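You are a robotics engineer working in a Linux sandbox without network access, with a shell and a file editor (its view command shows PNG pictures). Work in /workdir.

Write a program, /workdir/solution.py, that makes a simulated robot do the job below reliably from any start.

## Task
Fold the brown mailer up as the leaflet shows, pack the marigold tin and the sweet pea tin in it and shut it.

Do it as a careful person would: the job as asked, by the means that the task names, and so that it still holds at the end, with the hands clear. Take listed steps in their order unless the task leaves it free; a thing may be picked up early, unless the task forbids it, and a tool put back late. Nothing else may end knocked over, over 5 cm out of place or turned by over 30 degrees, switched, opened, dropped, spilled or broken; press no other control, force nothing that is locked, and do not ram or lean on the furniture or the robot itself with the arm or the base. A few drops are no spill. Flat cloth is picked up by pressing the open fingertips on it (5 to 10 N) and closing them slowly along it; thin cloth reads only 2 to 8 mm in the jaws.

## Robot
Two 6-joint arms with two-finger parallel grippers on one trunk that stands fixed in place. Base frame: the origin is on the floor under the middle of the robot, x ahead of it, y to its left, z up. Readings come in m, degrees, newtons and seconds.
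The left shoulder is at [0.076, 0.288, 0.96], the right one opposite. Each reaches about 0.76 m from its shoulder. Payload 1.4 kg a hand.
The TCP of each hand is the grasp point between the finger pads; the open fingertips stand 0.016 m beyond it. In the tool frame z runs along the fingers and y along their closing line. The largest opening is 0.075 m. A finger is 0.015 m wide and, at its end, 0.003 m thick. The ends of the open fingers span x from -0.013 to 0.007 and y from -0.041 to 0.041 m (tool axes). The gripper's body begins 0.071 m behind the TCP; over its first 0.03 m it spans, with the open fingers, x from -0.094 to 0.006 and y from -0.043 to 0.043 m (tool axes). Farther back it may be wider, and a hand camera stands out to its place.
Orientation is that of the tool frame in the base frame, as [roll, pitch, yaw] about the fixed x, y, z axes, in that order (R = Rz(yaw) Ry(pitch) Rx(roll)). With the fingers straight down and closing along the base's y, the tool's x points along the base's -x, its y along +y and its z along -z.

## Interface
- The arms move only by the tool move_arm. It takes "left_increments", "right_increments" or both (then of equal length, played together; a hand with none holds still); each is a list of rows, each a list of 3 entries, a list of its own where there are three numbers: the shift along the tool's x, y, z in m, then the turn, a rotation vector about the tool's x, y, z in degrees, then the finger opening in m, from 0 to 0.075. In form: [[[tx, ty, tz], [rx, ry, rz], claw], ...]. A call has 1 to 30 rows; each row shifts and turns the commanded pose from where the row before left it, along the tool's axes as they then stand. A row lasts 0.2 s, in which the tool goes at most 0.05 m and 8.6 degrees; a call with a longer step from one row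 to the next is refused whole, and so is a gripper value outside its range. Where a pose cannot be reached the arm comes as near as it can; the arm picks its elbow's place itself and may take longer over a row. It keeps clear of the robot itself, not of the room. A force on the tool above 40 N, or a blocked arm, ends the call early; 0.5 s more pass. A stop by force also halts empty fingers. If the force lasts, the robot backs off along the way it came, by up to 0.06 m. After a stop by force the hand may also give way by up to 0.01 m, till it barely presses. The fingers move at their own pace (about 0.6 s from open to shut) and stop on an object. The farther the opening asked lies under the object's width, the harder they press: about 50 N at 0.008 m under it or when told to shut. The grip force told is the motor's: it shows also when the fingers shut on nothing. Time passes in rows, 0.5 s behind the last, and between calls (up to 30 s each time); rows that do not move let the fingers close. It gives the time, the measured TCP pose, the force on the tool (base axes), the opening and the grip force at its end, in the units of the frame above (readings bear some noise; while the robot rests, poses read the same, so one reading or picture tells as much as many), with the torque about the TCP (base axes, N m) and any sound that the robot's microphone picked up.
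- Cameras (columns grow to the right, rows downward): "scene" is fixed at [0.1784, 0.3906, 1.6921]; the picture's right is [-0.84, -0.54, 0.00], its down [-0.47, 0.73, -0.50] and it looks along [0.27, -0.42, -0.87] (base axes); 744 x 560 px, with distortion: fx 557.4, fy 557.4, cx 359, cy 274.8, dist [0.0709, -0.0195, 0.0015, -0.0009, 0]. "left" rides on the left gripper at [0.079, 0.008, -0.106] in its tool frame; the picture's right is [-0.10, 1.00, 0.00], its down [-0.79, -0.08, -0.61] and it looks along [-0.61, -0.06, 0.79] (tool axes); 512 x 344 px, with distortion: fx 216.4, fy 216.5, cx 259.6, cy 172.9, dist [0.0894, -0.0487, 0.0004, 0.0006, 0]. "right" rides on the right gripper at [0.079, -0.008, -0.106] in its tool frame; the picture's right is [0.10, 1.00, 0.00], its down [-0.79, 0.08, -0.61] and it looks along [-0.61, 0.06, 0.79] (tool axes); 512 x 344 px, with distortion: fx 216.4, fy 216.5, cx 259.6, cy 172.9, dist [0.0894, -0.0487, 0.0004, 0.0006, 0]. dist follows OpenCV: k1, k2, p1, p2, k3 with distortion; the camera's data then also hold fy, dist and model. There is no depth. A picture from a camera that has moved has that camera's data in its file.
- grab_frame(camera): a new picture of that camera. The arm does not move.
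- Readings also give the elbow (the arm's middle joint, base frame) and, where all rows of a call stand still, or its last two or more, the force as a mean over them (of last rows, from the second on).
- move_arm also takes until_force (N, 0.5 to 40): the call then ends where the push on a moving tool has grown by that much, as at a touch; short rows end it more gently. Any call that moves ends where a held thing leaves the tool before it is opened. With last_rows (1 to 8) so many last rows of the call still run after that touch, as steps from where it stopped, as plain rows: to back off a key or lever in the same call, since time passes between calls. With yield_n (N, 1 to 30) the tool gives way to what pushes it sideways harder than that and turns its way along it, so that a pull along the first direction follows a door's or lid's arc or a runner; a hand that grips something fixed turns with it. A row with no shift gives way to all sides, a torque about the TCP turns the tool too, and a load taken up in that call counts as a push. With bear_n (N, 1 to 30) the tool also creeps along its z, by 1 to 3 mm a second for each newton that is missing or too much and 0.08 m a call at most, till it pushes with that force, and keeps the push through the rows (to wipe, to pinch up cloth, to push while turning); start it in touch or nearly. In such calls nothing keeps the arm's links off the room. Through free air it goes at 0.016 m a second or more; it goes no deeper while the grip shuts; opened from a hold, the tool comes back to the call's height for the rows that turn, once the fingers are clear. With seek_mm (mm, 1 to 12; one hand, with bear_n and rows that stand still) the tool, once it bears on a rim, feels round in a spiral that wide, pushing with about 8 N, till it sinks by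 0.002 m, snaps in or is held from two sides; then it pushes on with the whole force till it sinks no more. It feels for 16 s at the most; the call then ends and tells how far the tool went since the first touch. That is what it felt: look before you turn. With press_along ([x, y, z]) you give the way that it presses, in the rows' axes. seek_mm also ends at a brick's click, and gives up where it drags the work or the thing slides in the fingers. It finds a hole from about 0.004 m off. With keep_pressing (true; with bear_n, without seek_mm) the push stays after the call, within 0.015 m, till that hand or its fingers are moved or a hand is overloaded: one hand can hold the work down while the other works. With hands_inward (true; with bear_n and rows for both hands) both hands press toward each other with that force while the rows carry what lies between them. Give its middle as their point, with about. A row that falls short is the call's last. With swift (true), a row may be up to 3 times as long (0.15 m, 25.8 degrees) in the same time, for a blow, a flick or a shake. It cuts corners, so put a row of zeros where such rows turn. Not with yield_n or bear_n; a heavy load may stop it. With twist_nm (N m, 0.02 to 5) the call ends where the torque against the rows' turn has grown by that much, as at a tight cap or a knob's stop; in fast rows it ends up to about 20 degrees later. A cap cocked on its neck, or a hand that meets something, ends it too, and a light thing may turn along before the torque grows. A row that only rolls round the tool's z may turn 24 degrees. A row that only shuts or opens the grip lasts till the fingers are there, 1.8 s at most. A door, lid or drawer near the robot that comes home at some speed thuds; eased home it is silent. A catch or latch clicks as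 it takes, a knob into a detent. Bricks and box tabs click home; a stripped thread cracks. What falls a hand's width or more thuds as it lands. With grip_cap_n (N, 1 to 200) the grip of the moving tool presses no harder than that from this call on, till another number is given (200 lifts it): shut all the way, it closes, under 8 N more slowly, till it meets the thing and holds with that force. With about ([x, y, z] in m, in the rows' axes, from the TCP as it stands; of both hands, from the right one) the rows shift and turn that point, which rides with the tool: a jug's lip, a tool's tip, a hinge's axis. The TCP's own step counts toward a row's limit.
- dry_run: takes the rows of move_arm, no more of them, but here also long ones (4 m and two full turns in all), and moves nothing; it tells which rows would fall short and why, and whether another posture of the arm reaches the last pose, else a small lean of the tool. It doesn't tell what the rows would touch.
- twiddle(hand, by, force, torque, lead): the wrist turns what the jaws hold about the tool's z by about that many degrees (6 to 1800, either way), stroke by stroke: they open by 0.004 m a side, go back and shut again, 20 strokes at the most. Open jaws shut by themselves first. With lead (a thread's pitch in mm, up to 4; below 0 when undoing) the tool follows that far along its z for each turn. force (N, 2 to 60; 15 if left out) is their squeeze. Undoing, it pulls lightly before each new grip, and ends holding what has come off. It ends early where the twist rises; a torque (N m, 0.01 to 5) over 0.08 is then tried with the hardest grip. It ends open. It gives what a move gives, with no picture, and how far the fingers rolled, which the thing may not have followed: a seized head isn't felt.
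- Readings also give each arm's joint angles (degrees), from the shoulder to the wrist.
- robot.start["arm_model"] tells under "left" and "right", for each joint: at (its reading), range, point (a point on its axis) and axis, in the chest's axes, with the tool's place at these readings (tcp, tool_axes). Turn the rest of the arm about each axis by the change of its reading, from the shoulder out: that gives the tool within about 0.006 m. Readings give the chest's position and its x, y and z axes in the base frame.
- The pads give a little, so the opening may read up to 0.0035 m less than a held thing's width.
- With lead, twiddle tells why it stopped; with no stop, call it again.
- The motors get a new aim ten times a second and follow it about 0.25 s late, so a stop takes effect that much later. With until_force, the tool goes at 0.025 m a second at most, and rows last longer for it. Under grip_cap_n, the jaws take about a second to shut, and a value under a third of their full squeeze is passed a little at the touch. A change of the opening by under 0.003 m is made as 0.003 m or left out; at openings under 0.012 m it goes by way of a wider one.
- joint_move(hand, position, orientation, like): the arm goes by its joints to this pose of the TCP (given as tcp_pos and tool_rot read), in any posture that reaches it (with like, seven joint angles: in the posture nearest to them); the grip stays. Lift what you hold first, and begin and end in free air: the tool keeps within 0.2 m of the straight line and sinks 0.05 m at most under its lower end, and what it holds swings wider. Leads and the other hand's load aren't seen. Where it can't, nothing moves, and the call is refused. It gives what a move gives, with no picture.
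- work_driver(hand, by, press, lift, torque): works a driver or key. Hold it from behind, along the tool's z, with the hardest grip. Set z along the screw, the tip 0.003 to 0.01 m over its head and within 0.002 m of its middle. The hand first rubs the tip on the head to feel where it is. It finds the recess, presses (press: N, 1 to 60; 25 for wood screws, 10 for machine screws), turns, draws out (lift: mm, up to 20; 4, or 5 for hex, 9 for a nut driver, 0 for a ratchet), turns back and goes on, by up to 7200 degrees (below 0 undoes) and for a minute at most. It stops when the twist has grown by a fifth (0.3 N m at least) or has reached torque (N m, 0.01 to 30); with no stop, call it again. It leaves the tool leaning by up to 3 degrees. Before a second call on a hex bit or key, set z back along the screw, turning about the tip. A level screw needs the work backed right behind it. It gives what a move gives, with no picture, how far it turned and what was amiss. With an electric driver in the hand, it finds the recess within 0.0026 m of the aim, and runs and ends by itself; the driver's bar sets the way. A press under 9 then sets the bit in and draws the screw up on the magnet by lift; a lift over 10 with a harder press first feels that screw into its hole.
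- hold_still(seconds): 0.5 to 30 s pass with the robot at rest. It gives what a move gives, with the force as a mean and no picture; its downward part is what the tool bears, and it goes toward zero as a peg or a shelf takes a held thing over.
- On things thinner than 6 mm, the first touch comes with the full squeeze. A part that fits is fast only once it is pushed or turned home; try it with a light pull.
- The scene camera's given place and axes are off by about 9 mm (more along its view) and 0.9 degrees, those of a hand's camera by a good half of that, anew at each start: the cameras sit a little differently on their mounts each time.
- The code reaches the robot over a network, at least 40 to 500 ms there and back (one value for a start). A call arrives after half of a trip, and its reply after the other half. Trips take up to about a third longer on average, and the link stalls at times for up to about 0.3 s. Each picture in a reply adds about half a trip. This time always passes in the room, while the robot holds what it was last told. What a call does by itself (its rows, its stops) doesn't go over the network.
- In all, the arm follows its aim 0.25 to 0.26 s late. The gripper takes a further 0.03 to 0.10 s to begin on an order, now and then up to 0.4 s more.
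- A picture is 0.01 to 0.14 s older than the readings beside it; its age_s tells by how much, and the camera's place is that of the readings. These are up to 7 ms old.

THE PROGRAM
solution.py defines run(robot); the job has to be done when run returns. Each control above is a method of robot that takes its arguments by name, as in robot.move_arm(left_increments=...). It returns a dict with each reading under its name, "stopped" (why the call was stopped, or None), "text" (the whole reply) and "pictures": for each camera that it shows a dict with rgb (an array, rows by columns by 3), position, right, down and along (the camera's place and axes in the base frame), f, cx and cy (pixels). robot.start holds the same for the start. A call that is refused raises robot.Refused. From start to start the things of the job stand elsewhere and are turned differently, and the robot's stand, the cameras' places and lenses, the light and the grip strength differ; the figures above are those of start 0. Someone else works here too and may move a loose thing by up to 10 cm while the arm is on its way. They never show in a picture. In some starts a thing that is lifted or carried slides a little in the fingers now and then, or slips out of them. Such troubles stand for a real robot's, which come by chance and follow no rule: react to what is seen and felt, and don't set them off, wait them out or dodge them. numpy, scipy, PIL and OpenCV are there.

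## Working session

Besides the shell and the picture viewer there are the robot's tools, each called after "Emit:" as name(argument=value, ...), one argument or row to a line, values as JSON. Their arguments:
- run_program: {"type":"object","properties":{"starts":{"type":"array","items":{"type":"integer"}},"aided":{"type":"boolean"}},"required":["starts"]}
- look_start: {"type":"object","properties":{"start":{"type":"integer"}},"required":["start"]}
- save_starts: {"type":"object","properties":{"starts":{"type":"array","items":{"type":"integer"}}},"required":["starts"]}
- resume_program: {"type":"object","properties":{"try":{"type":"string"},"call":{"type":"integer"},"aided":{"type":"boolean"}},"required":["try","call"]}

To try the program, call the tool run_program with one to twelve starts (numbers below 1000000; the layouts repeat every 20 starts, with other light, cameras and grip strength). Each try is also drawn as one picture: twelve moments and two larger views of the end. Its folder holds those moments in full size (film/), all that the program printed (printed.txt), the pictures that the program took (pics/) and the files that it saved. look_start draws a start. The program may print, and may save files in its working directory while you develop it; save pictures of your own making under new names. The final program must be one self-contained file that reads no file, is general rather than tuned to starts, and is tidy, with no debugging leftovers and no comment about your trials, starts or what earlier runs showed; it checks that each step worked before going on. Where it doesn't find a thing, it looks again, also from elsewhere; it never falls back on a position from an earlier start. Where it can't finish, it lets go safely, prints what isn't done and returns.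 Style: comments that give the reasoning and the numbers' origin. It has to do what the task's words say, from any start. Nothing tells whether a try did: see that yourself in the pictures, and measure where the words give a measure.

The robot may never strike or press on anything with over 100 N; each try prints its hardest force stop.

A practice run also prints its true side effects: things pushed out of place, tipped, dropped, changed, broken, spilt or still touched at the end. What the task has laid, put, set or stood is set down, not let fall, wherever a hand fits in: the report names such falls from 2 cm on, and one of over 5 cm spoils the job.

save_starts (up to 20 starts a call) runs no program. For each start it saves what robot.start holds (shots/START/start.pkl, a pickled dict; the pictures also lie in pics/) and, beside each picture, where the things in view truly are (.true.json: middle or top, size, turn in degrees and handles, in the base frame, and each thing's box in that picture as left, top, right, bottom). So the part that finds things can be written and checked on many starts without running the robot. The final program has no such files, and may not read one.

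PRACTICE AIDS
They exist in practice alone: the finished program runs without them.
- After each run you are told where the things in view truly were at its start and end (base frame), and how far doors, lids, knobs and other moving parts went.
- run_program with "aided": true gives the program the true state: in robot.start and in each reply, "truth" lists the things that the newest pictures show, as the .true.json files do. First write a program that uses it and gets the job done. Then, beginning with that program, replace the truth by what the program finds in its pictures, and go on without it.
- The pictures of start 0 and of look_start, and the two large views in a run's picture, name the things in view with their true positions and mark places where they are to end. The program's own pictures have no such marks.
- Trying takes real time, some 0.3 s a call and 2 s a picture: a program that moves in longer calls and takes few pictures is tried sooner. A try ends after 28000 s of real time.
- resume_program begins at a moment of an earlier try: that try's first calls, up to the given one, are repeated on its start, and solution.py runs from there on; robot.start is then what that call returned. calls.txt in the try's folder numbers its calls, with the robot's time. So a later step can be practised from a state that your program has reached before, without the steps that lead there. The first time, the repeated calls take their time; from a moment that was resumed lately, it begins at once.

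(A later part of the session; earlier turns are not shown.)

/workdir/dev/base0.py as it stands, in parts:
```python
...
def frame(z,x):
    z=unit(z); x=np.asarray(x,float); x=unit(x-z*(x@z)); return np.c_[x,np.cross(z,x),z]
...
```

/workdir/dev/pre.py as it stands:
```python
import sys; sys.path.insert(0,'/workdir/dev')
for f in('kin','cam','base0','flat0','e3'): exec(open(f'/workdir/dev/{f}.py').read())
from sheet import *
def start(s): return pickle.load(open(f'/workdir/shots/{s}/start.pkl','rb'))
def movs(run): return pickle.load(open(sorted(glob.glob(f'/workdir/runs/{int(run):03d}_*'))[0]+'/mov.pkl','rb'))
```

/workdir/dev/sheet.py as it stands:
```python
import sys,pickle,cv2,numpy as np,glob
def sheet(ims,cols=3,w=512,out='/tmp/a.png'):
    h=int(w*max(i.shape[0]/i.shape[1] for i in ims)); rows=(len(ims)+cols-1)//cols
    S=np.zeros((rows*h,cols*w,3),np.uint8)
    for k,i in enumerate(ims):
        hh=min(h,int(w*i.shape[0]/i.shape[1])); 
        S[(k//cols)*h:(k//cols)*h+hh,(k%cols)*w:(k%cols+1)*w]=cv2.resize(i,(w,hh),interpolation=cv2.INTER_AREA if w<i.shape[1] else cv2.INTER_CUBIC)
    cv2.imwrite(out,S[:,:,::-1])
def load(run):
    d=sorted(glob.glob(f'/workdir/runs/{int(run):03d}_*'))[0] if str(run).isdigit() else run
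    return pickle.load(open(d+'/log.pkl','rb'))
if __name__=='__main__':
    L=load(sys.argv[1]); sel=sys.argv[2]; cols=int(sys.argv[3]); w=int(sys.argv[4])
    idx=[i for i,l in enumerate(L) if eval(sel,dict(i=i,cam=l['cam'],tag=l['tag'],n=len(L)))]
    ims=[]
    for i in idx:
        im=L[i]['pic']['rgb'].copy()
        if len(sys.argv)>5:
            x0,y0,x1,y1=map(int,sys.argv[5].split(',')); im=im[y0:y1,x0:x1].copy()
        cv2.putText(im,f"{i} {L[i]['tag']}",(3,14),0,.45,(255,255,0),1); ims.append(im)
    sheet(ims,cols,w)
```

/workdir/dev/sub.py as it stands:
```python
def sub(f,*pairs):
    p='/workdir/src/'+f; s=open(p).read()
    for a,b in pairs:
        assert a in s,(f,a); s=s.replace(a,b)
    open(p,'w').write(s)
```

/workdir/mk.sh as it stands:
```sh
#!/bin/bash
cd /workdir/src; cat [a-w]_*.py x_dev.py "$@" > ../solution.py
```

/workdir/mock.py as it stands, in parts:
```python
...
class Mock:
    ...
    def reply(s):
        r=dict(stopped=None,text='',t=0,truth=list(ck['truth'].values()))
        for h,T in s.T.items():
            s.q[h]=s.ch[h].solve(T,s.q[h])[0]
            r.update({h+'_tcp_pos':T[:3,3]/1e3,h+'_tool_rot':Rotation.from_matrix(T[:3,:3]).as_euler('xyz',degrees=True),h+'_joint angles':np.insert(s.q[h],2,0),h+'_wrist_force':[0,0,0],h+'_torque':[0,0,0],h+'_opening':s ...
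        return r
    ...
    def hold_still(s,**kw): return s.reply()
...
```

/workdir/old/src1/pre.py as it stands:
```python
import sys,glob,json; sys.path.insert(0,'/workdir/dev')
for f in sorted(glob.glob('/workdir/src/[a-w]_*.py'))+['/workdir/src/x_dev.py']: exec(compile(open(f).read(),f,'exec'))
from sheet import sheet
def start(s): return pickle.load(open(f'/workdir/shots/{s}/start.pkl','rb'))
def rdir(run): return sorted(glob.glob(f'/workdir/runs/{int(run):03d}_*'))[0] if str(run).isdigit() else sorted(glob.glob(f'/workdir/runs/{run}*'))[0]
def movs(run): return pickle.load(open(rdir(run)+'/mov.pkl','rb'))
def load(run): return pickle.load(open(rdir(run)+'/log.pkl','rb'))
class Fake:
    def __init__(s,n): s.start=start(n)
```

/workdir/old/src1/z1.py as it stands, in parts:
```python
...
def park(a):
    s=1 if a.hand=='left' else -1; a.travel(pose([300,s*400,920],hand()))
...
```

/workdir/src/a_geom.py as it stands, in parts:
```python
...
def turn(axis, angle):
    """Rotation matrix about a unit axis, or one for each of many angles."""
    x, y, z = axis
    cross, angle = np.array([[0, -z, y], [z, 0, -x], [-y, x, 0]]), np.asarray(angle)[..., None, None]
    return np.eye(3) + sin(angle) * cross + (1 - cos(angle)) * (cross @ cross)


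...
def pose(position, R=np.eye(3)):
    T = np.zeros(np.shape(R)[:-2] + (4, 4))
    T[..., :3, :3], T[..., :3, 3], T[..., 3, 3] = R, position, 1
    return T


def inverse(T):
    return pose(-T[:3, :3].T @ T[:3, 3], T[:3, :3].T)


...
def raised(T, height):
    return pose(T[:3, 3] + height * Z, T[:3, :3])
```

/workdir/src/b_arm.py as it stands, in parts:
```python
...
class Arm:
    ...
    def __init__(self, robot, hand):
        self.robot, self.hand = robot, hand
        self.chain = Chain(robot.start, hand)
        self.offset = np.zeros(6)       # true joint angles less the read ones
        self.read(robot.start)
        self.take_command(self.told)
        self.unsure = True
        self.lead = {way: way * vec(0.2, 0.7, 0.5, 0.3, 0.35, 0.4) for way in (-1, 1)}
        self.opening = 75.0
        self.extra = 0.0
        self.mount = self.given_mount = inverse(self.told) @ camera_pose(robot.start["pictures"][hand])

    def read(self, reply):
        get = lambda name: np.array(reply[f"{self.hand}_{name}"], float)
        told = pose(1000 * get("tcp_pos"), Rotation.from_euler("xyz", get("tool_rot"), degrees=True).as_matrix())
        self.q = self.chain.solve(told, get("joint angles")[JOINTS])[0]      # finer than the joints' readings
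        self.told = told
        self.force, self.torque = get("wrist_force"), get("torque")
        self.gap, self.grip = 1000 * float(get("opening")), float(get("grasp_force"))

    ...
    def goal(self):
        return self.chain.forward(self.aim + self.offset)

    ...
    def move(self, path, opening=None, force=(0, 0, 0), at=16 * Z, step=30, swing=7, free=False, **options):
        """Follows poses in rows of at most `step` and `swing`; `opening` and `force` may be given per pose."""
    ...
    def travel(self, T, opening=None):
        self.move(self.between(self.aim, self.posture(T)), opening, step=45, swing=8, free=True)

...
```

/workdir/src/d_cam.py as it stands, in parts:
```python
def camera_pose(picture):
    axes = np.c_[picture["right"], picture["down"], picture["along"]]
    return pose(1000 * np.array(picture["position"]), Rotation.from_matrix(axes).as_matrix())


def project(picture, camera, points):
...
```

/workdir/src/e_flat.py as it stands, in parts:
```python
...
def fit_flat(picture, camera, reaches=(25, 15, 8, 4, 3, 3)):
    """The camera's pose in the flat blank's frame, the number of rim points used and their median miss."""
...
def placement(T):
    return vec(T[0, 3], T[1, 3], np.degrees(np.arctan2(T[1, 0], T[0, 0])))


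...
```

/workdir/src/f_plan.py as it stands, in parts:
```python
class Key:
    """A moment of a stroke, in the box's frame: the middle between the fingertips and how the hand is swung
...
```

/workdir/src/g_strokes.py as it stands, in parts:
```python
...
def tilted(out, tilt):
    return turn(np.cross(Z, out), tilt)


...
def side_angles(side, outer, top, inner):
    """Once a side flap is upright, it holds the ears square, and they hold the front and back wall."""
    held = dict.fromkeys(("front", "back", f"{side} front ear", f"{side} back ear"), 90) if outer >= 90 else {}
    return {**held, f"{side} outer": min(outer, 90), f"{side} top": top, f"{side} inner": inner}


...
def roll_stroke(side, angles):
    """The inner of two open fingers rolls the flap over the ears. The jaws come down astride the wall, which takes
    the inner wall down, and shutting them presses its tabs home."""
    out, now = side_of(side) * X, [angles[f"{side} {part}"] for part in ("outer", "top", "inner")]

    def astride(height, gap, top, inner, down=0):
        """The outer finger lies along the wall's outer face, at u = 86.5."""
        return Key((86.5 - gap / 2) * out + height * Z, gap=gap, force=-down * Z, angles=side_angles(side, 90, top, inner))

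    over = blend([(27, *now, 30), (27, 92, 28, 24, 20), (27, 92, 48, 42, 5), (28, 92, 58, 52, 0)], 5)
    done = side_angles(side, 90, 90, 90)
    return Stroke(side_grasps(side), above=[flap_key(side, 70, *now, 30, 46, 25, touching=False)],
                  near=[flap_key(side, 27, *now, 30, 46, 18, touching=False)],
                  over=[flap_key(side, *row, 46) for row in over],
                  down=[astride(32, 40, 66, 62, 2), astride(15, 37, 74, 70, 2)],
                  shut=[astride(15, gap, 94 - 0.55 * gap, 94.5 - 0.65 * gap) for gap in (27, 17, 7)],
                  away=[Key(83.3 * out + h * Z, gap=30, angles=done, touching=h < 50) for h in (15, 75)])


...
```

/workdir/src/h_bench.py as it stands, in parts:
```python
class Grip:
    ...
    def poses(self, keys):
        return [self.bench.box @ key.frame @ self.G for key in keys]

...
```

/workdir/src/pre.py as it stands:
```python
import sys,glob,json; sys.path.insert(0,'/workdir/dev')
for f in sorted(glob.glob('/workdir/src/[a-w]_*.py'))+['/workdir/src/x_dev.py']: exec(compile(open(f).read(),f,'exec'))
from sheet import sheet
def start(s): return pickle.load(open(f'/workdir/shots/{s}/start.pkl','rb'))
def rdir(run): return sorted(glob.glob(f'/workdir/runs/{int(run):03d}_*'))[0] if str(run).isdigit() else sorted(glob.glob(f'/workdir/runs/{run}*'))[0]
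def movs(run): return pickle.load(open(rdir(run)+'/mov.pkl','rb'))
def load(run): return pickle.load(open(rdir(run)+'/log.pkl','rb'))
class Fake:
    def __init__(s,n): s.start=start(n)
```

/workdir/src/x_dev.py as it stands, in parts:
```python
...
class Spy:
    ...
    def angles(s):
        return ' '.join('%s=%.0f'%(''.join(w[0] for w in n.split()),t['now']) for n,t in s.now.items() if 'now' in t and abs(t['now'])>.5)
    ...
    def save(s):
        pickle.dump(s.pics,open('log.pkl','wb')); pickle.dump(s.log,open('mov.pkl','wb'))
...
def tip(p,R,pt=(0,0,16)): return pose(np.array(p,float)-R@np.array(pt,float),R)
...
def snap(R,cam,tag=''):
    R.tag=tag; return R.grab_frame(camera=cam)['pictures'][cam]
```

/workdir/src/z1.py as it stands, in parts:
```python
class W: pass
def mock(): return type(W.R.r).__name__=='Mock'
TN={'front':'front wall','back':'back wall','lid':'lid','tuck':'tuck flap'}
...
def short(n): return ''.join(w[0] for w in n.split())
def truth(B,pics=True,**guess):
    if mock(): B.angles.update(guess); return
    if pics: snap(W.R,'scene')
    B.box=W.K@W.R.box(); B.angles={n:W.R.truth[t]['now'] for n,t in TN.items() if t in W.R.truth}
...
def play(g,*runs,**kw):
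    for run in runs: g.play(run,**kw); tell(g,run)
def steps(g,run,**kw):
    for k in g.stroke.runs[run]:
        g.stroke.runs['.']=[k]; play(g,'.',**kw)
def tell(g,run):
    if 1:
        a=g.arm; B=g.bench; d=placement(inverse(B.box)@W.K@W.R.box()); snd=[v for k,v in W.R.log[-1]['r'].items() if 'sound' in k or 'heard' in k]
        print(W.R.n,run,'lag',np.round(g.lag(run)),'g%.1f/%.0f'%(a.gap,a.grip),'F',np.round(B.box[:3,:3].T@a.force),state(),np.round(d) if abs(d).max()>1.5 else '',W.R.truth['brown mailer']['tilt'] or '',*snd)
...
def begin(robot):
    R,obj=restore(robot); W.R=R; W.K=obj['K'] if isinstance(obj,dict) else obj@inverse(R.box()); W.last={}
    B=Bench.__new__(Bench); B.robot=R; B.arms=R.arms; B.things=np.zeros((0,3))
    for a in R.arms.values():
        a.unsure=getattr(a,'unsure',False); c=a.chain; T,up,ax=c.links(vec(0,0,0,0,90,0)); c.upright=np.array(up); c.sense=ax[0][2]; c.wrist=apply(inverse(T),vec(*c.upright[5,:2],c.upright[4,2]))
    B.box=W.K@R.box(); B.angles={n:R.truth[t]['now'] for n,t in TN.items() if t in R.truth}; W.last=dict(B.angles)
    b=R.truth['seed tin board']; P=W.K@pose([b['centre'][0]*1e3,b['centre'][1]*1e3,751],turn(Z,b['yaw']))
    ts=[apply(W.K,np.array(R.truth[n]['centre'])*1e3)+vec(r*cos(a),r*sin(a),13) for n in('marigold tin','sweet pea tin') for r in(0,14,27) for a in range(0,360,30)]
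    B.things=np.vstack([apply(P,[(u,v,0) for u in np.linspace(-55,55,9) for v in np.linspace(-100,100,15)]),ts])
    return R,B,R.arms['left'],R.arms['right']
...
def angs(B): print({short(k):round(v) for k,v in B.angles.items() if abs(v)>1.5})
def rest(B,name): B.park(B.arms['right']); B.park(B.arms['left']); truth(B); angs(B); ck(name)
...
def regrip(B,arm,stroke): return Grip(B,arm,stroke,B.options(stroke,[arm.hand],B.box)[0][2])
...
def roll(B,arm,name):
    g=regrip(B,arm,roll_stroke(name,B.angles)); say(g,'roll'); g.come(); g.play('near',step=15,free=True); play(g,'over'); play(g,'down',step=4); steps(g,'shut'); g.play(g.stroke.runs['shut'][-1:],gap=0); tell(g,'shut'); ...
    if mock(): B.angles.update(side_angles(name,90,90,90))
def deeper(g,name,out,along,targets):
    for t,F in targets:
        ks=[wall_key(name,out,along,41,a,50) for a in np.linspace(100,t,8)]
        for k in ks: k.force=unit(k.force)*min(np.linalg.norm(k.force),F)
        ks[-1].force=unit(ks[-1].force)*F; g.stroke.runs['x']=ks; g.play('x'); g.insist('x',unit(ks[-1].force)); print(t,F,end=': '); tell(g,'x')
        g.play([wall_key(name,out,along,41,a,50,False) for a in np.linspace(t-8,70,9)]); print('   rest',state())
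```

View /tmp/a.png

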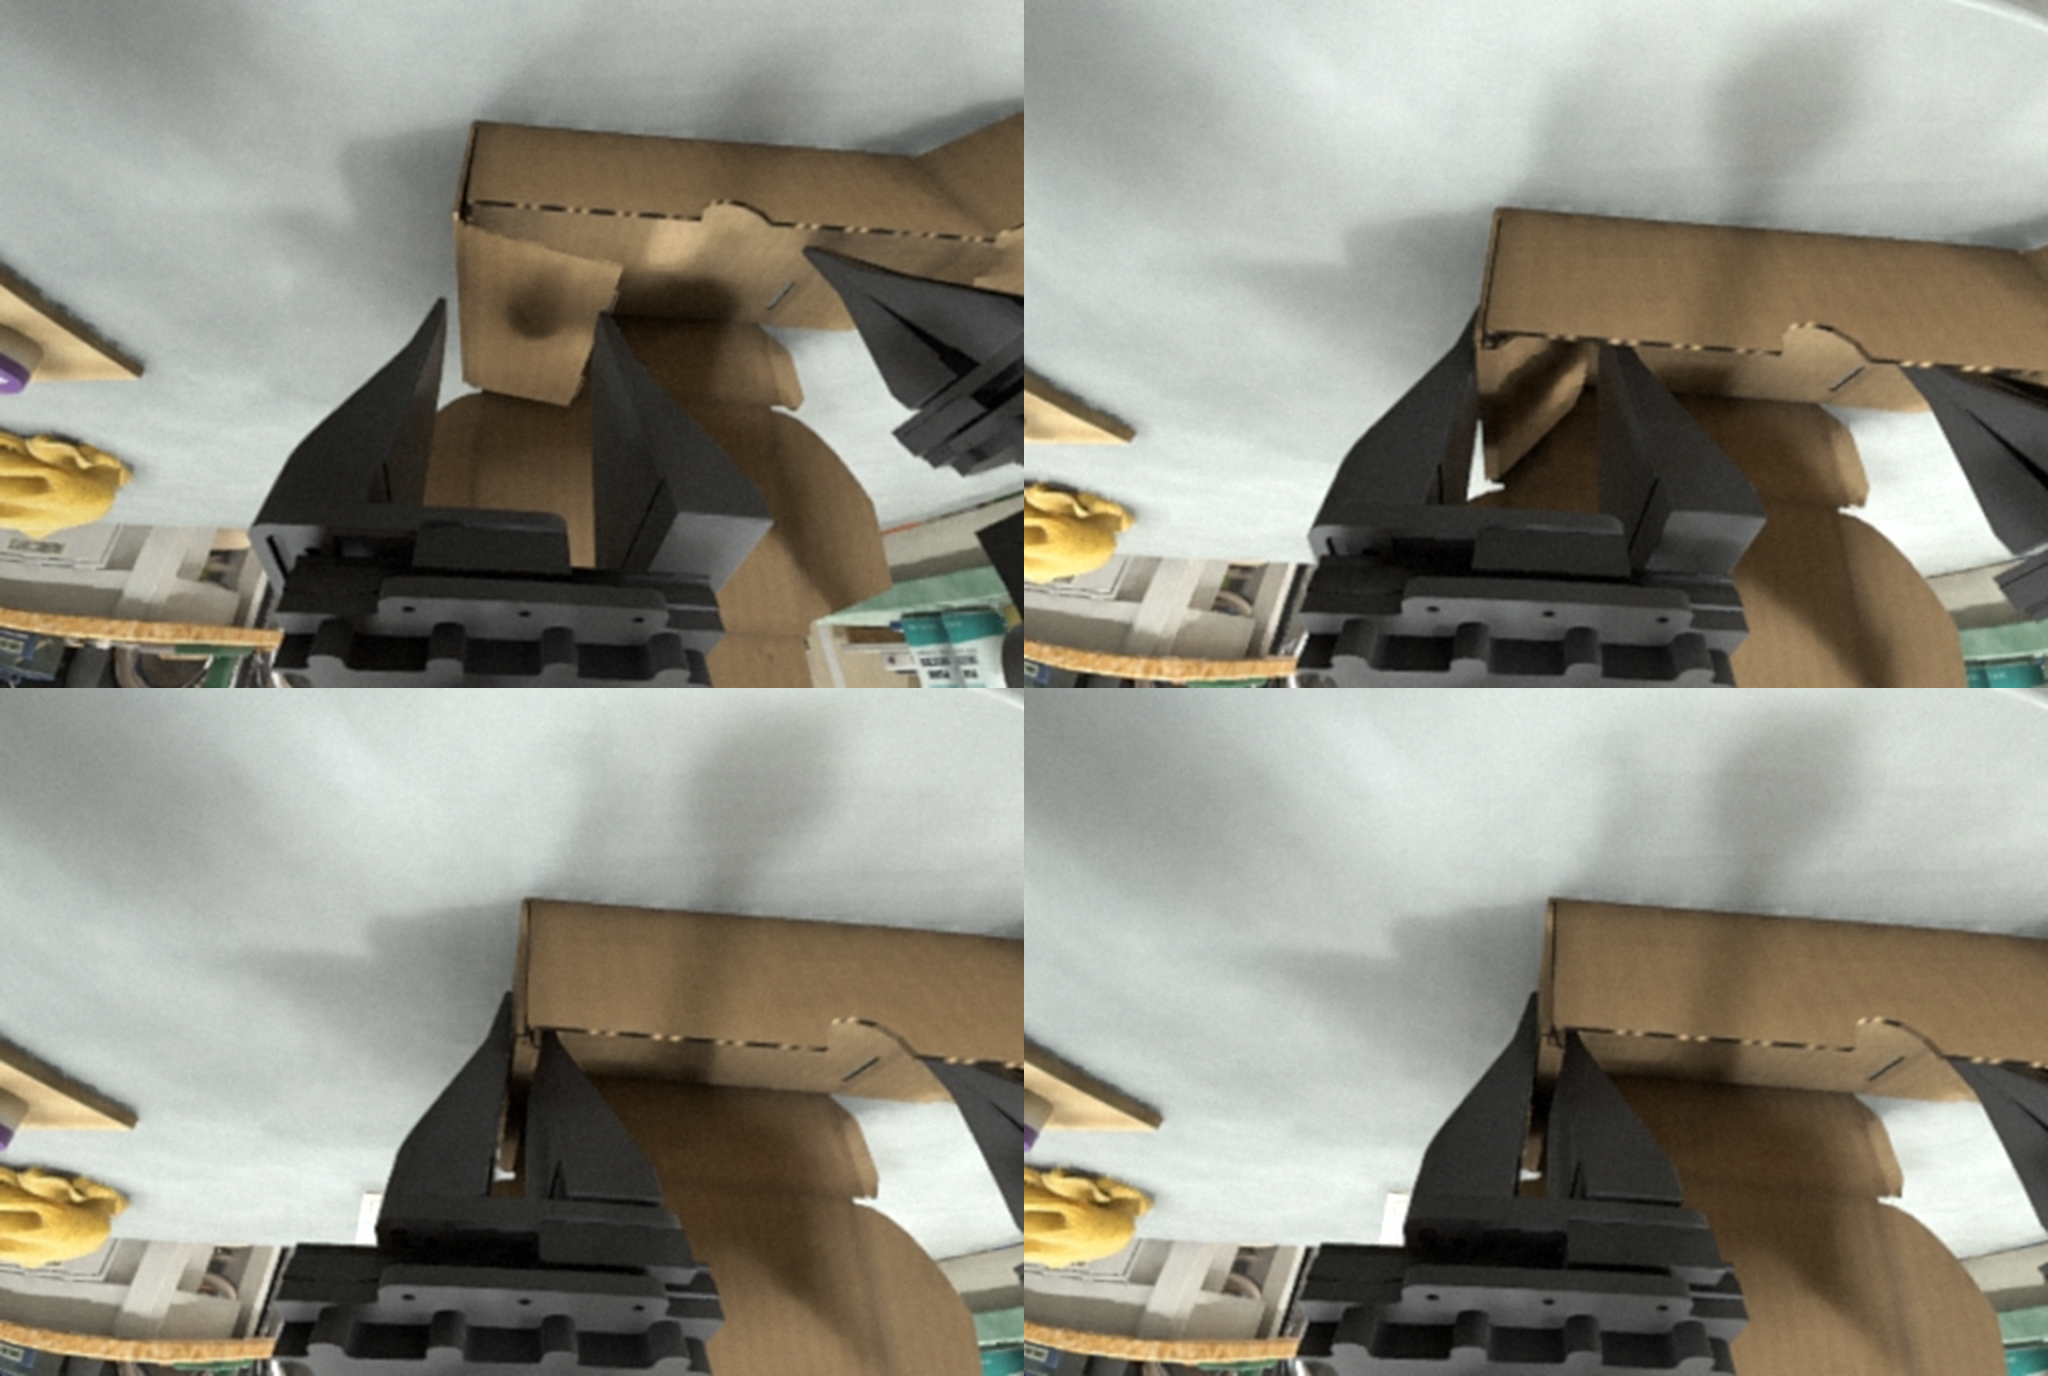

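```bash
cd /workdir; python3 - <<'E'
exec(open('/workdir/src/pre.py').read())
out=[]
for run in (18,47):
  for p in load(run):
    if p['cam']=='scene': continue
    m=p['truth']['brown mailer']; box=pose([m['centre'][0]*1e3,m['centre'][1]*1e3,740],turn(Z,m['yaw']))
    a=p['arms'].get(p['cam']); 
    cam=inverse(box)@(a['T']@a['mount'] if run==47 else camera_pose(p['pic']))
    C,n,e=fit_flat(p['pic'],cam,(40,25,15,8,4,3,3))
    print(run,p['n'],p['cam'],n,round(e,2),C[:3,3])
    if e<.5:
        u,v=np.meshgrid(np.arange(-205,205,.25),np.arange(60,-60,-.25)); px=project(p['pic'],C,np.stack([u,v,u*0+1.6],-1)).astype(np.float32)
        im=cv2.remap(p['pic']['rgb'],px[...,0],px[...,1],cv2.INTER_CUBIC)
        for uu in(-193,-80.8,80.8,193,85.7,-85.7): cv2.line(im,(int((uu+205)*4),225),(int((uu+205)*4),255),(255,0,0),1)
        out.append((C[2,3],im))
out.sort(key=lambda o:o[0]); cv2.imwrite('/tmp/a.png',np.vstack([o[1] for o in out[:3]])[...,::-1])
E
```

```text
18 4 left 267 0.27 [-29.2 -93.6 203.1]
18 6 left 183 0.25 [-127.1  -58.9  168.9]
18 8 left 134 0.28 [ 25.   49.4 193.7]
18 10 left 237 0.25 [ -70.2 -107.7  110.2]
18 12 left 184 0.26 [-173.6  -57.2  173.2]
18 14 left 171 0.27 [-35.9   7.3 153.3]
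18 26 right 232 0.28 [ 32.9 -87.8 213.5]
18 28 right 173 0.26 [ 39.1 -36.5 199.3]
18 30 right 178 0.26 [ 64.8  19.3 176.7]
18 32 right 236 0.28 [  52.1 -112.2  107. ]
18 34 right 234 0.26 [  39.3 -127.   178. ]
18 36 right 180 0.26 [137.8   8.9 151.8]
47 51 right 217 0.26 [175.9 -98.9 163.9]
47 71 left 209 0.25 [-180.2  -85.2  168.7]
47 100 left 147 0.27 [-38.4 -61.2 191. ]
47 120 left 141 0.47 [-85.2 225.7 166.2]
```

View /tmp/a.png

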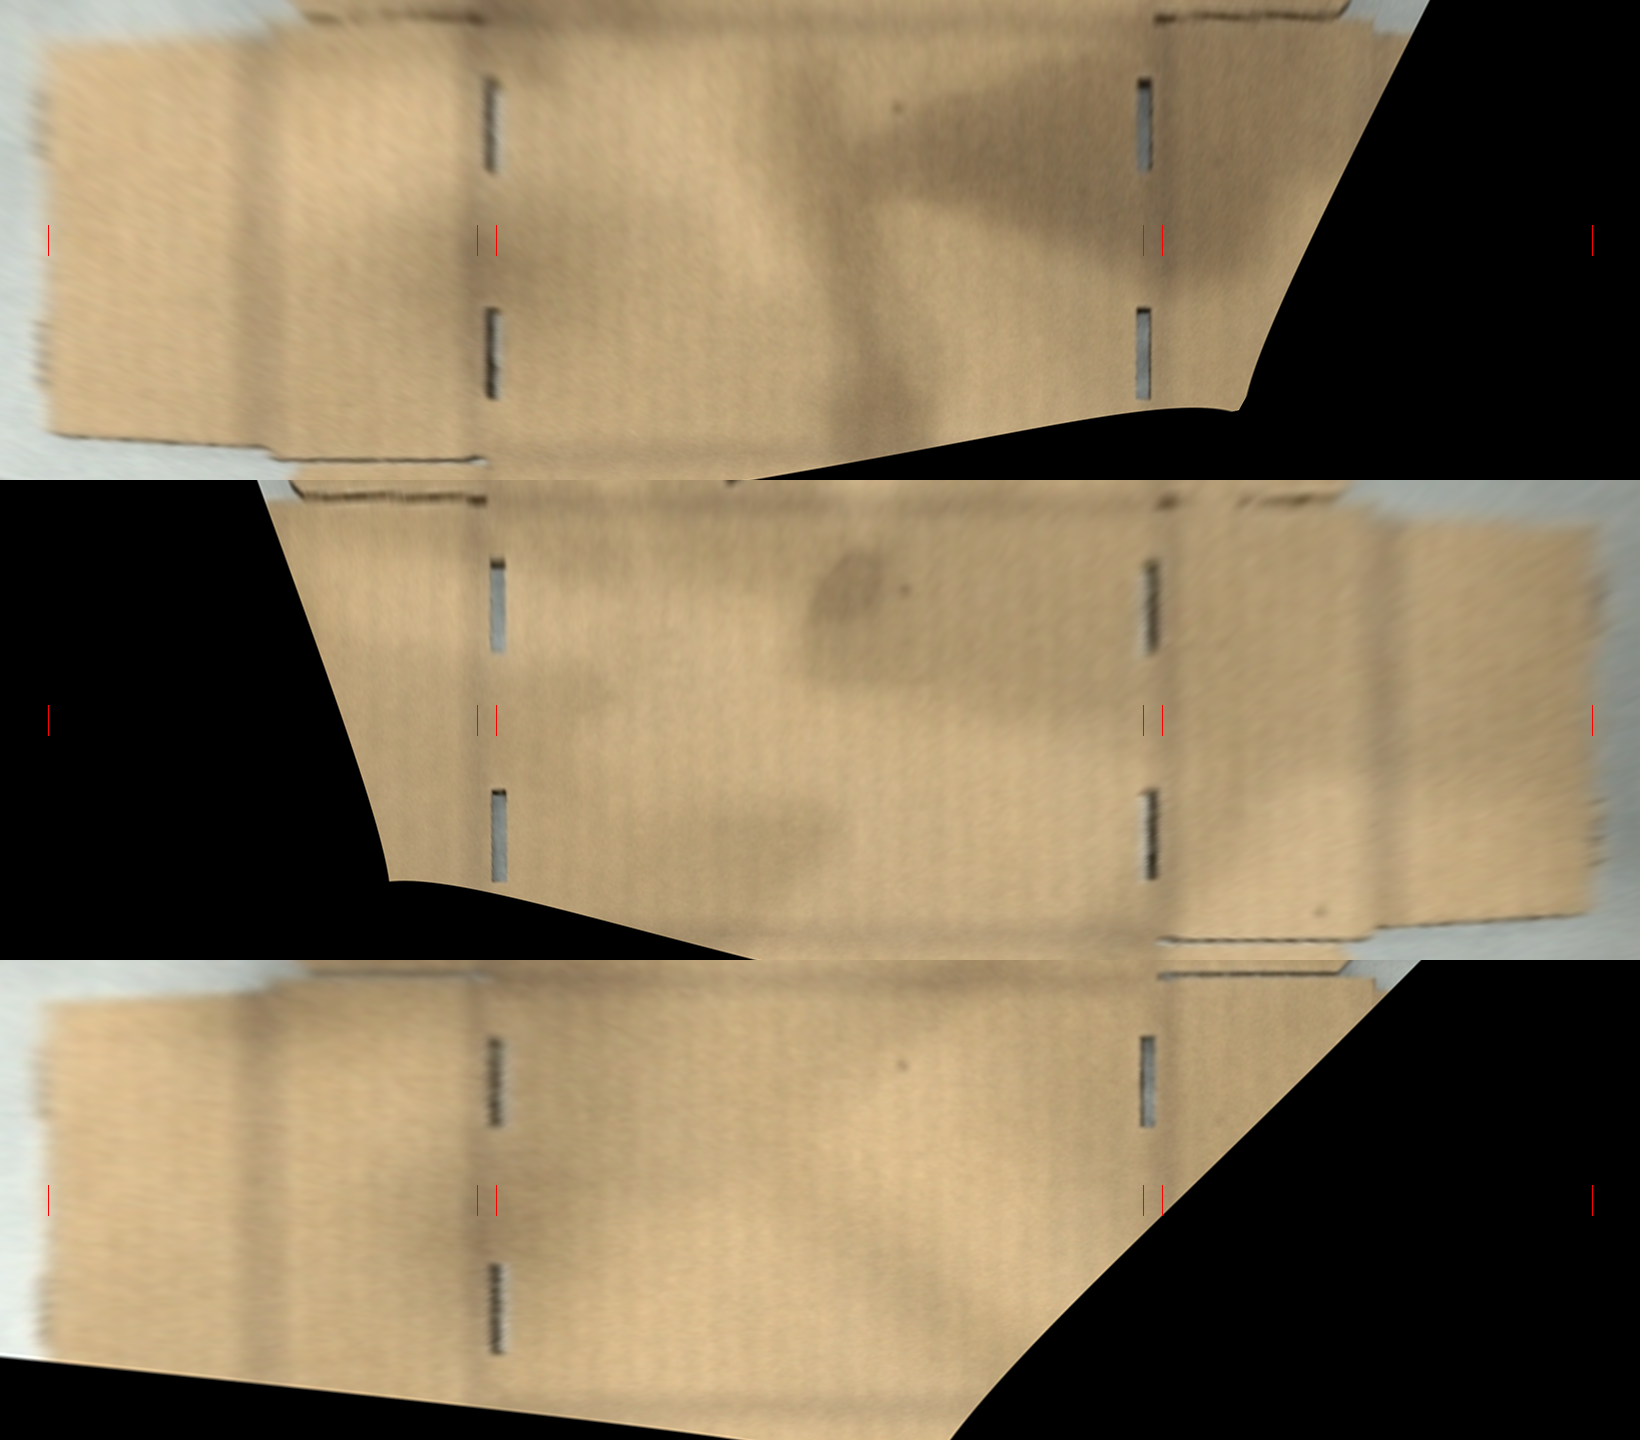

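```bash
cd /workdir; cat > src/t3.py <<'E'
def fine(g,tag):
    R=W.R; a=g.arm; snap(R,a.hand); print(R.n,tag,'w%.1f'%g.tip()[2],'g%.1f/%.0f'%(a.gap,a.grip),np.round(a.force),*['%s=%.1f'%(short(n),R.truth[TN[n]]['now']) for n in('front','back','left outer','left top','left inner')])
def run(robot):
    R,B,L,Rt=begin(robot)
    try:
        g=regrip(B,L,roll_stroke('left',side_angles('left',50,14,14))); B.box=L.goal()@inverse(g.stroke.runs['down'][-1].frame@g.G)
        def at(h,gap,F=0,tilt=0): return Key((86.5-gap/2)*-X+h*Z,tilted(-X,tilt),gap=gap,force=-F*Z)
        g.play([at(15,27)]); g.play([at(24,17)]); g.play([at(26,7)]); fine(g,'shut')
        g.play([at(26,7)],gap=0,grip_cap_n=4); R.hold_still(seconds=1); fine(g,'cap4')
        for h,F in((24,10),(20,16),(14,22),(10,25)):
            g.play([at(h,7,F)],gap=0); fine(g,F)
        g.play([at(10,7)],gap=0)
        g.play([at(10,7)],gap=30,grip_cap_n=200); fine(g,'open'); R.hold_still(seconds=3); fine(g,'wait'); g.play(g.stroke.runs['away'][1:]); fine(g,'up'); Rt.move([raised(Rt.goal(),h) for h in(10,75)],step=8); rest(B,'side')
    finally: R.save()
E
./mk.sh y_ck.py z1.py t3.py; python3 mock.py | tail -3
```

```text
mock ok ["{'f': 86, 'b': 84, 'l': -7, 't': 7, 'lo': 90, 'lt': 93, 'li': 49, 'lfe': 89, 'lbe': 89, 'ro': 90, 'rt': 73, 'ri': 104, 'rfe': 89, 'rbe': 89}", 'CK side 343']
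```

Emit:
resume_program(
  try="058_start17",
  call=318,
  aided=true,
)

```text
start 17: the program crashed; ended at 732 s after 13 calls; force stops 0; side effects: wj mailer is still touched; wj mailer left side is still touched; wj mailer left inner is still touched; wj mailer right inner is still touched; picture: runs/060_start17/film.png
truly, at the start (base frame, m): brown mailer middle [0.356, 0.076, 0.741], turned -77.0 degrees; marigold tin middle [0.4, -0.254, 0.764], turned -82.0 degrees; brown mailer inside top [0.36, 0.076, 0.742], turned -77.0 degrees; sweet pea tin middle [0.49, -0.235, 0.764], turned -74.0 degrees; brown mailer front wall middle [0.279, 0.058, 0.741], turned to 0.0 degrees (shut 90.0, open 0.0); brown mailer left front ear middle [0.256, 0.162, 0.741], turned to -0.0 degrees (shut 90.0, open 0.0); brown mailer left outer wall middle [0.331, 0.185, 0.741], turned to -0.0 degrees (shut 90.0, open 0.0); brown mailer left wall top middle [0.324, 0.212, 0.741], turned to 0.0 degrees (shut 90.0, open 0.0); brown mailer back wall middle [0.434, 0.094, 0.741], turned to -0.0 degrees (shut 90.0, open 0.0); brown mailer left back ear middle [0.408, 0.197, 0.741], turned to 0.0 degrees (shut 90.0, open 0.0); brown mailer right front ear middle [0.304, -0.046, 0.741], turned to -0.0 degrees (shut 90.0, open 0.0); brown mailer right outer wall middle [0.381, -0.034, 0.741], turned to -0.0 degrees (shut 90.0, open 0.0); brown mailer left inner wall middle [0.318, 0.239, 0.741], turned to 0.0 degrees (shut 90.0, open 0.0); seed tin board middle [0.445, -0.244, 0.745], turned -78.0 degrees; brown mailer right wall top middle [0.388, -0.061, 0.741], turned to 0.0 degrees (shut 90.0, open 0.0); brown mailer right back ear middle [0.456, -0.011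, 0.741], turned to 0.0 degrees (shut 90.0, open 0.0)
truly, at the end (base frame, m): brown mailer middle [0.362, 0.142, 0.741], turned -88.0 degrees; marigold tin middle [0.4, -0.254, 0.764], turned -82.0 degrees; sweet pea tin middle [0.49, -0.235, 0.764], turned -74.0 degrees; brown mailer left front ear middle [0.327, 0.224, 0.767], turned to 89.4 degrees (shut 90.0, open 0.0); brown mailer left outer wall middle [0.359, 0.228, 0.767], turned to 89.5 degrees (shut 90.0, open 0.0); brown mailer left inner wall middle [0.359, 0.223, 0.768], turned to 92.2 degrees (shut 90.0, open 0.0); brown mailer left wall top middle [0.359, 0.226, 0.793], turned to 88.3 degrees (shut 90.0, open 0.0); brown mailer front wall middle [0.307, 0.14, 0.767], turned to 87.2 degrees (shut 90.0, open 0.0); brown mailer right inner wall middle [0.364, 0.076, 0.782], turned to 75.6 degrees (shut 90.0, open 0.0); brown mailer right front ear middle [0.333, 0.057, 0.767], turned to 88.9 degrees (shut 90.0, open 0.0); brown mailer left back ear middle [0.391, 0.227, 0.767], turned to 89.4 degrees (shut 90.0, open 0.0); brown mailer right outer wall middle [0.365, 0.054, 0.767], turned to 84.2 degrees (shut 90.0, open 0.0); brown mailer right wall top middle [0.365, 0.053, 0.794], turned to 54.5 degrees (shut 90.0, open 0.0); brown mailer right back ear middle [0.397, 0.059, 0.767], turned to 88.8 degrees (shut 90.0, open 0.0); brown mailer back wall middle [0.417, 0.144, 0.767], turned to 86.2 degrees (shut 90.0, open 0.0); brown mailer left lid wing middle [0.426, 0.241, 0.846], turned to 0.0 degrees (shut 90.0, open 0.0)
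truly, parts that move: brown mailer front wall turns from 90 (shut) to 0 (open) degrees: 0 at the start, 0 to 87.2 on the way, 87.2 at the end; brown mailer left front ear turns from 90 (shut) to 0 (open) degrees: -0 at the start, -0 to 89.5 on the way, 89.4 at the end; brown mailer left outer wall turns from 90 (shut) to 0 (open) degrees: -0 at the start, -0 to 89.9 on the way, 89.5 at the end; brown mailer left wall top turns from 90 (shut) to 0 (open) degrees: 0 at the start, 0 to 94.8 on the way, 88.3 at the end; brown mailer back wall turns from 90 (shut) to 0 (open) degrees: -0 at the start, -0 to 86.2 on the way, 86.2 at the end; brown mailer left back ear turns from 90 (shut) to 0 (open) degrees: 0 at the start, 0 to 89.6 on the way, 89.4 at the end; brown mailer right front ear turns from 90 (shut) to 0 (open) degrees: -0 at the start, -0 to 89.4 on the way, 88.9 at the end; brown mailer right outer wall turns from 90 (shut) to 0 (open) degrees: -0 at the start, -0 to 89.5 on the way, 84.2 at the end
323 shut w26.8 g6.2/9 [ 2. -0. -1.] f=85.5 b=85.0 lo=89.1 lt=71.8 li=98.0
326 cap4 w26.8 g6.2/8 [ 1. -0. -0.] f=85.5 b=85.0 lo=89.7 lt=72.5 li=107.7
SOUND 327 heard: click, click ['heard']
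328 10 w24.3 g6.7/6 [-0.  0. 10.] f=86.8 b=85.1 lo=89.7 lt=88.1 li=92.4
330 16 w13.2 g6.5/6 [3. 0. 8.] f=87.2 b=85.8 lo=89.5 lt=88.2 li=92.3
Traceback (most recent call last):
  File "solution.py", line 1104, in run
    g.play([at(h,7,F)],gap=0); fine(g,F)
    ~~~~~~^^^^^^^^^^^^^^^^^^^
  File "solution.py", line 855, in play
    self.arm.move(self.poses(keys), [key.gap for key in keys] if gap is None else gap,
    ~~~~~~~~~~~~~^^^^^^^^^^^^^^^^^^^^^^^^^^^^^^^^^^^^^^^^^^^^^^^^^^^^^^^^^^^^^^^^^^^^^
  File "solution.py", line 290, in move
    self.send(orders, options, min(45, 1.3 * step))
    ~~~~~~~~~^^^^^^^^^^^^^^^^^^^^^^^^^^^^^^^^^^^^^^
  File "solution.py", line 331, in send
    raise Trouble(f"the {self.hand} arm stopped: {halt}")
<run_path>.Trouble: the left arm stopped: row 4 (row 4: the arm would meet the robot's body; short by 0.005 m and 1.0 degrees)
```

```bash
cd /workdir; python3 - <<'E'
exec(open('/workdir/dev/sub.py').read())
sub('g_strokes.py',
("""    the inner wall down, and shutting them presses its tabs home.\"\"\"""","""    the inner wall down. Shut lightly and slid down the wall, they drag its tabs into the floor's slots.\"\"\""""),
("""                  shut=[astride(15, gap, 94 - 0.55 * gap, 94.5 - 0.65 * gap) for gap in (27, 17, 7)],
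                  away=[Key(83.3 * out + h * Z, gap=30, angles=done, touching=h < 50) for h in (15, 75)])""",
"""                  shut=[astride(h, gap, 94 - 0.55 * gap, 94.5 - 0.65 * gap) for h, gap in ((15, 27), (24, 17), (27, 7))],
                  home=[astride(h, 6.5, 90, 90, down) for h, down in ((25, 10), (21, 14))],
                  away=[Key(83.3 * out + h * Z, gap=30, angles=done, touching=h < 50) for h in (22, 75)])"""))
sub('b_arm.py',("""        self.told = told
        self.force""","""        self.told = told
        self.clicks += str(reply.get("heard")).count("click")
        self.force"""),("""        self.read(robot.start)
        self.take_command""","""        self.clicks = 0
        self.read(robot.start)
        self.take_command"""))
sub('z1.py',("a.unsure=getattr(a,'unsure',False);","a.unsure=getattr(a,'unsure',False); a.clicks=0;"),
("""steps(g,'shut'); g.play(g.stroke.runs['shut'][-1:],gap=0); tell(g,'shut'); g.play(g.stroke.runs['away'][:1]); play(g,'away')
""","""latch(g)
"""),
("def deeper(","""def latch(g):
    a=g.arm; a.clicks=0; play(g,'shut'); g.play(g.stroke.runs['shut'][-1:],gap=0,grip_cap_n=4); a.read(W.R.hold_still(seconds=.7))
    for k in g.stroke.runs['home']:
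        g.play([k],gap=0); tell(g,'home')
        if a.clicks: break
    g.play(g.stroke.runs['away'][:1],gap=0); g.play(g.stroke.runs['away'][:1],grip_cap_n=200); play(g,'away')
def deeper("""))
E
cat > src/t3.py <<'E'
def run(robot):
    R,B,L,Rt=begin(robot)
    try:
        g=regrip(B,L,roll_stroke('left',side_angles('left',50,14,14))); B.box=L.goal()@inverse(g.stroke.runs['down'][-1].frame@g.G)
        latch(g); B.angles.update(side_angles('left',90,90,90))
        Rt.move([raised(Rt.goal(),h) for h in(10,75)],step=8); B.park(L); B.park(Rt); truth(B); angs(B)
        if mock(): B.angles.update({'right outer':50,'right top':50,'right inner':60})
        if B.angles['right outer']<85: roll(B,Rt,'right')
        else:
            g=regrip(B,Rt,roll_stroke('right',side_angles('right',50,14,14))); k=g.stroke.runs['away'][-1]; B.travel(Rt,g.poses([k])[0],30); g.play(g.stroke.runs['away'][:1],step=10); latch(g)
        rest(B,'sides'); print(placement(B.box))
    finally: R.save()
E
./mk.sh y_ck.py z1.py t3.py; python3 mock.py | tail -3
```

```text
mock ok ["{'f': 90, 'b': 90, 'l': -7, 't': 7, 'lo': 90, 'lt': 90, 'li': 90, 'lfe': 90, 'lbe': 90, 'ro': 90, 'rt': 73, 'ri': 104, 'rfe': 89, 'rbe': 89}", 'roll right up [-0.0, -0.31, 0.95] x [0.0, -1.0, -0.3] at [  0. -20.   2.]', "{'f': 90, 'b': 90, 'l': -7, 't': 7, 'lo': 90, 'lt': 90, 'li': 90, 'lfe': 90, 'lbe': 90, 'ro': 90, 'rt': 90, 'ri': 90, 'rfe': 90, 'rbe': 90}", 'CK sides 342', '[373.5 129.2 -90. ]']
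```

Emit:
resume_program(
  try="058_start17",
  call=318,
  aided=true,
)

```text
start 17: the program ran to its end; ended at 778 s after 26 calls; force stops 0; side effects: none; picture: runs/061_start17/film.png
truly, at the start (base frame, m): brown mailer middle [0.356, 0.076, 0.741], turned -77.0 degrees; marigold tin middle [0.4, -0.254, 0.764], turned -82.0 degrees; brown mailer inside top [0.36, 0.076, 0.742], turned -77.0 degrees; sweet pea tin middle [0.49, -0.235, 0.764], turned -74.0 degrees; brown mailer front wall middle [0.279, 0.058, 0.741], turned to 0.0 degrees (shut 90.0, open 0.0); brown mailer left front ear middle [0.256, 0.162, 0.741], turned to -0.0 degrees (shut 90.0, open 0.0); brown mailer left outer wall middle [0.331, 0.185, 0.741], turned to -0.0 degrees (shut 90.0, open 0.0); brown mailer left wall top middle [0.324, 0.212, 0.741], turned to 0.0 degrees (shut 90.0, open 0.0); brown mailer back wall middle [0.434, 0.094, 0.741], turned to -0.0 degrees (shut 90.0, open 0.0); brown mailer left back ear middle [0.408, 0.197, 0.741], turned to 0.0 degrees (shut 90.0, open 0.0); brown mailer right front ear middle [0.304, -0.046, 0.741], turned to -0.0 degrees (shut 90.0, open 0.0); brown mailer right outer wall middle [0.381, -0.034, 0.741], turned to -0.0 degrees (shut 90.0, open 0.0); brown mailer left inner wall middle [0.318, 0.239, 0.741], turned to 0.0 degrees (shut 90.0, open 0.0); seed tin board middle [0.445, -0.244, 0.745], turned -78.0 degrees; brown mailer right wall top middle [0.388, -0.061, 0.741], turned to 0.0 degrees (shut 90.0, open 0.0); brown mailer right back ear middle [0.456, -0.011, 0.741], turned to 0.0 degrees (shut 90.0, open 0.0)
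truly, at the end (base frame, m): brown mailer middle [0.362, 0.143, 0.741], turned -88.0 degrees; marigold tin middle [0.4, -0.254, 0.764], turned -82.0 degrees; brown mailer inside top [0.366, 0.143, 0.742], turned -88.0 degrees; sweet pea tin middle [0.49, -0.235, 0.764], turned -74.0 degrees; seed tin board middle [0.445, -0.244, 0.745], turned -78.0 degrees; brown mailer left lid wing middle [0.426, 0.242, 0.846], turned to 0.0 degrees (shut 90.0, open 0.0); brown mailer left wall top middle [0.36, 0.227, 0.793], turned to 88.0 degrees (shut 90.0, open 0.0); brown mailer left front ear middle [0.328, 0.226, 0.767], turned to 89.4 degrees (shut 90.0, open 0.0); brown mailer left outer wall middle [0.36, 0.229, 0.767], turned to 89.5 degrees (shut 90.0, open 0.0); brown mailer left inner wall middle [0.36, 0.224, 0.768], turned to 92.5 degrees (shut 90.0, open 0.0); brown mailer left back ear middle [0.391, 0.227, 0.767], turned to 89.4 degrees (shut 90.0, open 0.0); brown mailer tuck flap middle [0.44, 0.145, 0.918], turned to 6.9 degrees (shut 90.0, open 0.0); brown mailer lid middle [0.429, 0.145, 0.844], turned to -7.4 degrees (shut 90.0, open 0.0); brown mailer front wall middle [0.307, 0.141, 0.767], turned to 86.6 degrees (shut 90.0, open 0.0); brown mailer back wall middle [0.417, 0.145, 0.767], turned to 86.4 degrees (shut 90.0, open 0.0); brown mailer right wall top middle [0.365, 0.059, 0.794], turned to 73.3 degrees (shut 90.0, open 0.0)
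truly, parts that move: brown mailer front wall turns from 90 (shut) to 0 (open) degrees: 0 at the start, 0 to 86.6 on the way, 86.6 at the end; brown mailer left front ear turns from 90 (shut) to 0 (open) degrees: -0 at the start, -0 to 89.6 on the way, 89.4 at the end; brown mailer left outer wall turns from 90 (shut) to 0 (open) degrees: -0 at the start, -0 to 90.1 on the way, 89.5 at the end; brown mailer left wall top turns from 90 (shut) to 0 (open) degrees: 0 at the start, 0 to 92.6 on the way, 88 at the end; brown mailer back wall turns from 90 (shut) to 0 (open) degrees: -0 at the start, -0 to 86.4 on the way, 86.4 at the end; brown mailer left back ear turns from 90 (shut) to 0 (open) degrees: 0 at the start, 0 to 89.6 on the way, 89.4 at the end; brown mailer right front ear turns from 90 (shut) to 0 (open) degrees: -0 at the start, -0 to 89.4 on the way, 89.4 at the end; brown mailer right outer wall turns from 90 (shut) to 0 (open) degrees: -0 at the start, -0 to 89.5 on the way, 89.5 at the end
320 shut lag [1. 4. 2.] g6.0/22 F [-0.  3. -5.] lt=72 li=109  1
323 home lag [2. 9. 0.] g6.5/5 F [0. 2. 7.] lt=82 li=99 [-1. -5.  0.] 
SOUND 324 heard: click, click ['heard']
324 home lag [ 2. 10.  5.] g6.5/6 F [-0.  1.  9.] b=86 lt=88 li=92 [-0. -5.  0.]  click, click
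327 away lag [-2.  3. -0.] g30.5/0 F [-1. -0. -2.]  [-0. -7. -1.] 
{'f': 87, 'b': 86, 'l': -7, 't': 7, 'lo': 90, 'lt': 88, 'li': 92, 'lfe': 89, 'lbe': 89, 'ro': 90, 'rt': 73, 'ri': 104, 'rfe': 89, 'rbe': 89}
335 shut lag [ 50. -25. -85.] g6.0/0 F [-3.  2.  0.]   
338 home lag [ 33.  -9. -40.] g0.0/10 F [ 2. -1.  1.]   
339 home lag [ 27.  -3. -21.] g0.0/10 F [ 3. -3.  2.]   
342 away lag [ 36. -15. -79.] g30.0/0 F [-1. -0. -2.]   
{'f': 87, 'b': 86, 'l': -7, 't': 7, 'lo': 90, 'lt': 88, 'li': 92, 'lfe': 89, 'lbe': 89, 'ro': 90, 'rt': 73, 'ri': 104, 'rfe': 89, 'rbe': 89}
CK sides 344
[366.5 129.5 -90.6]
```

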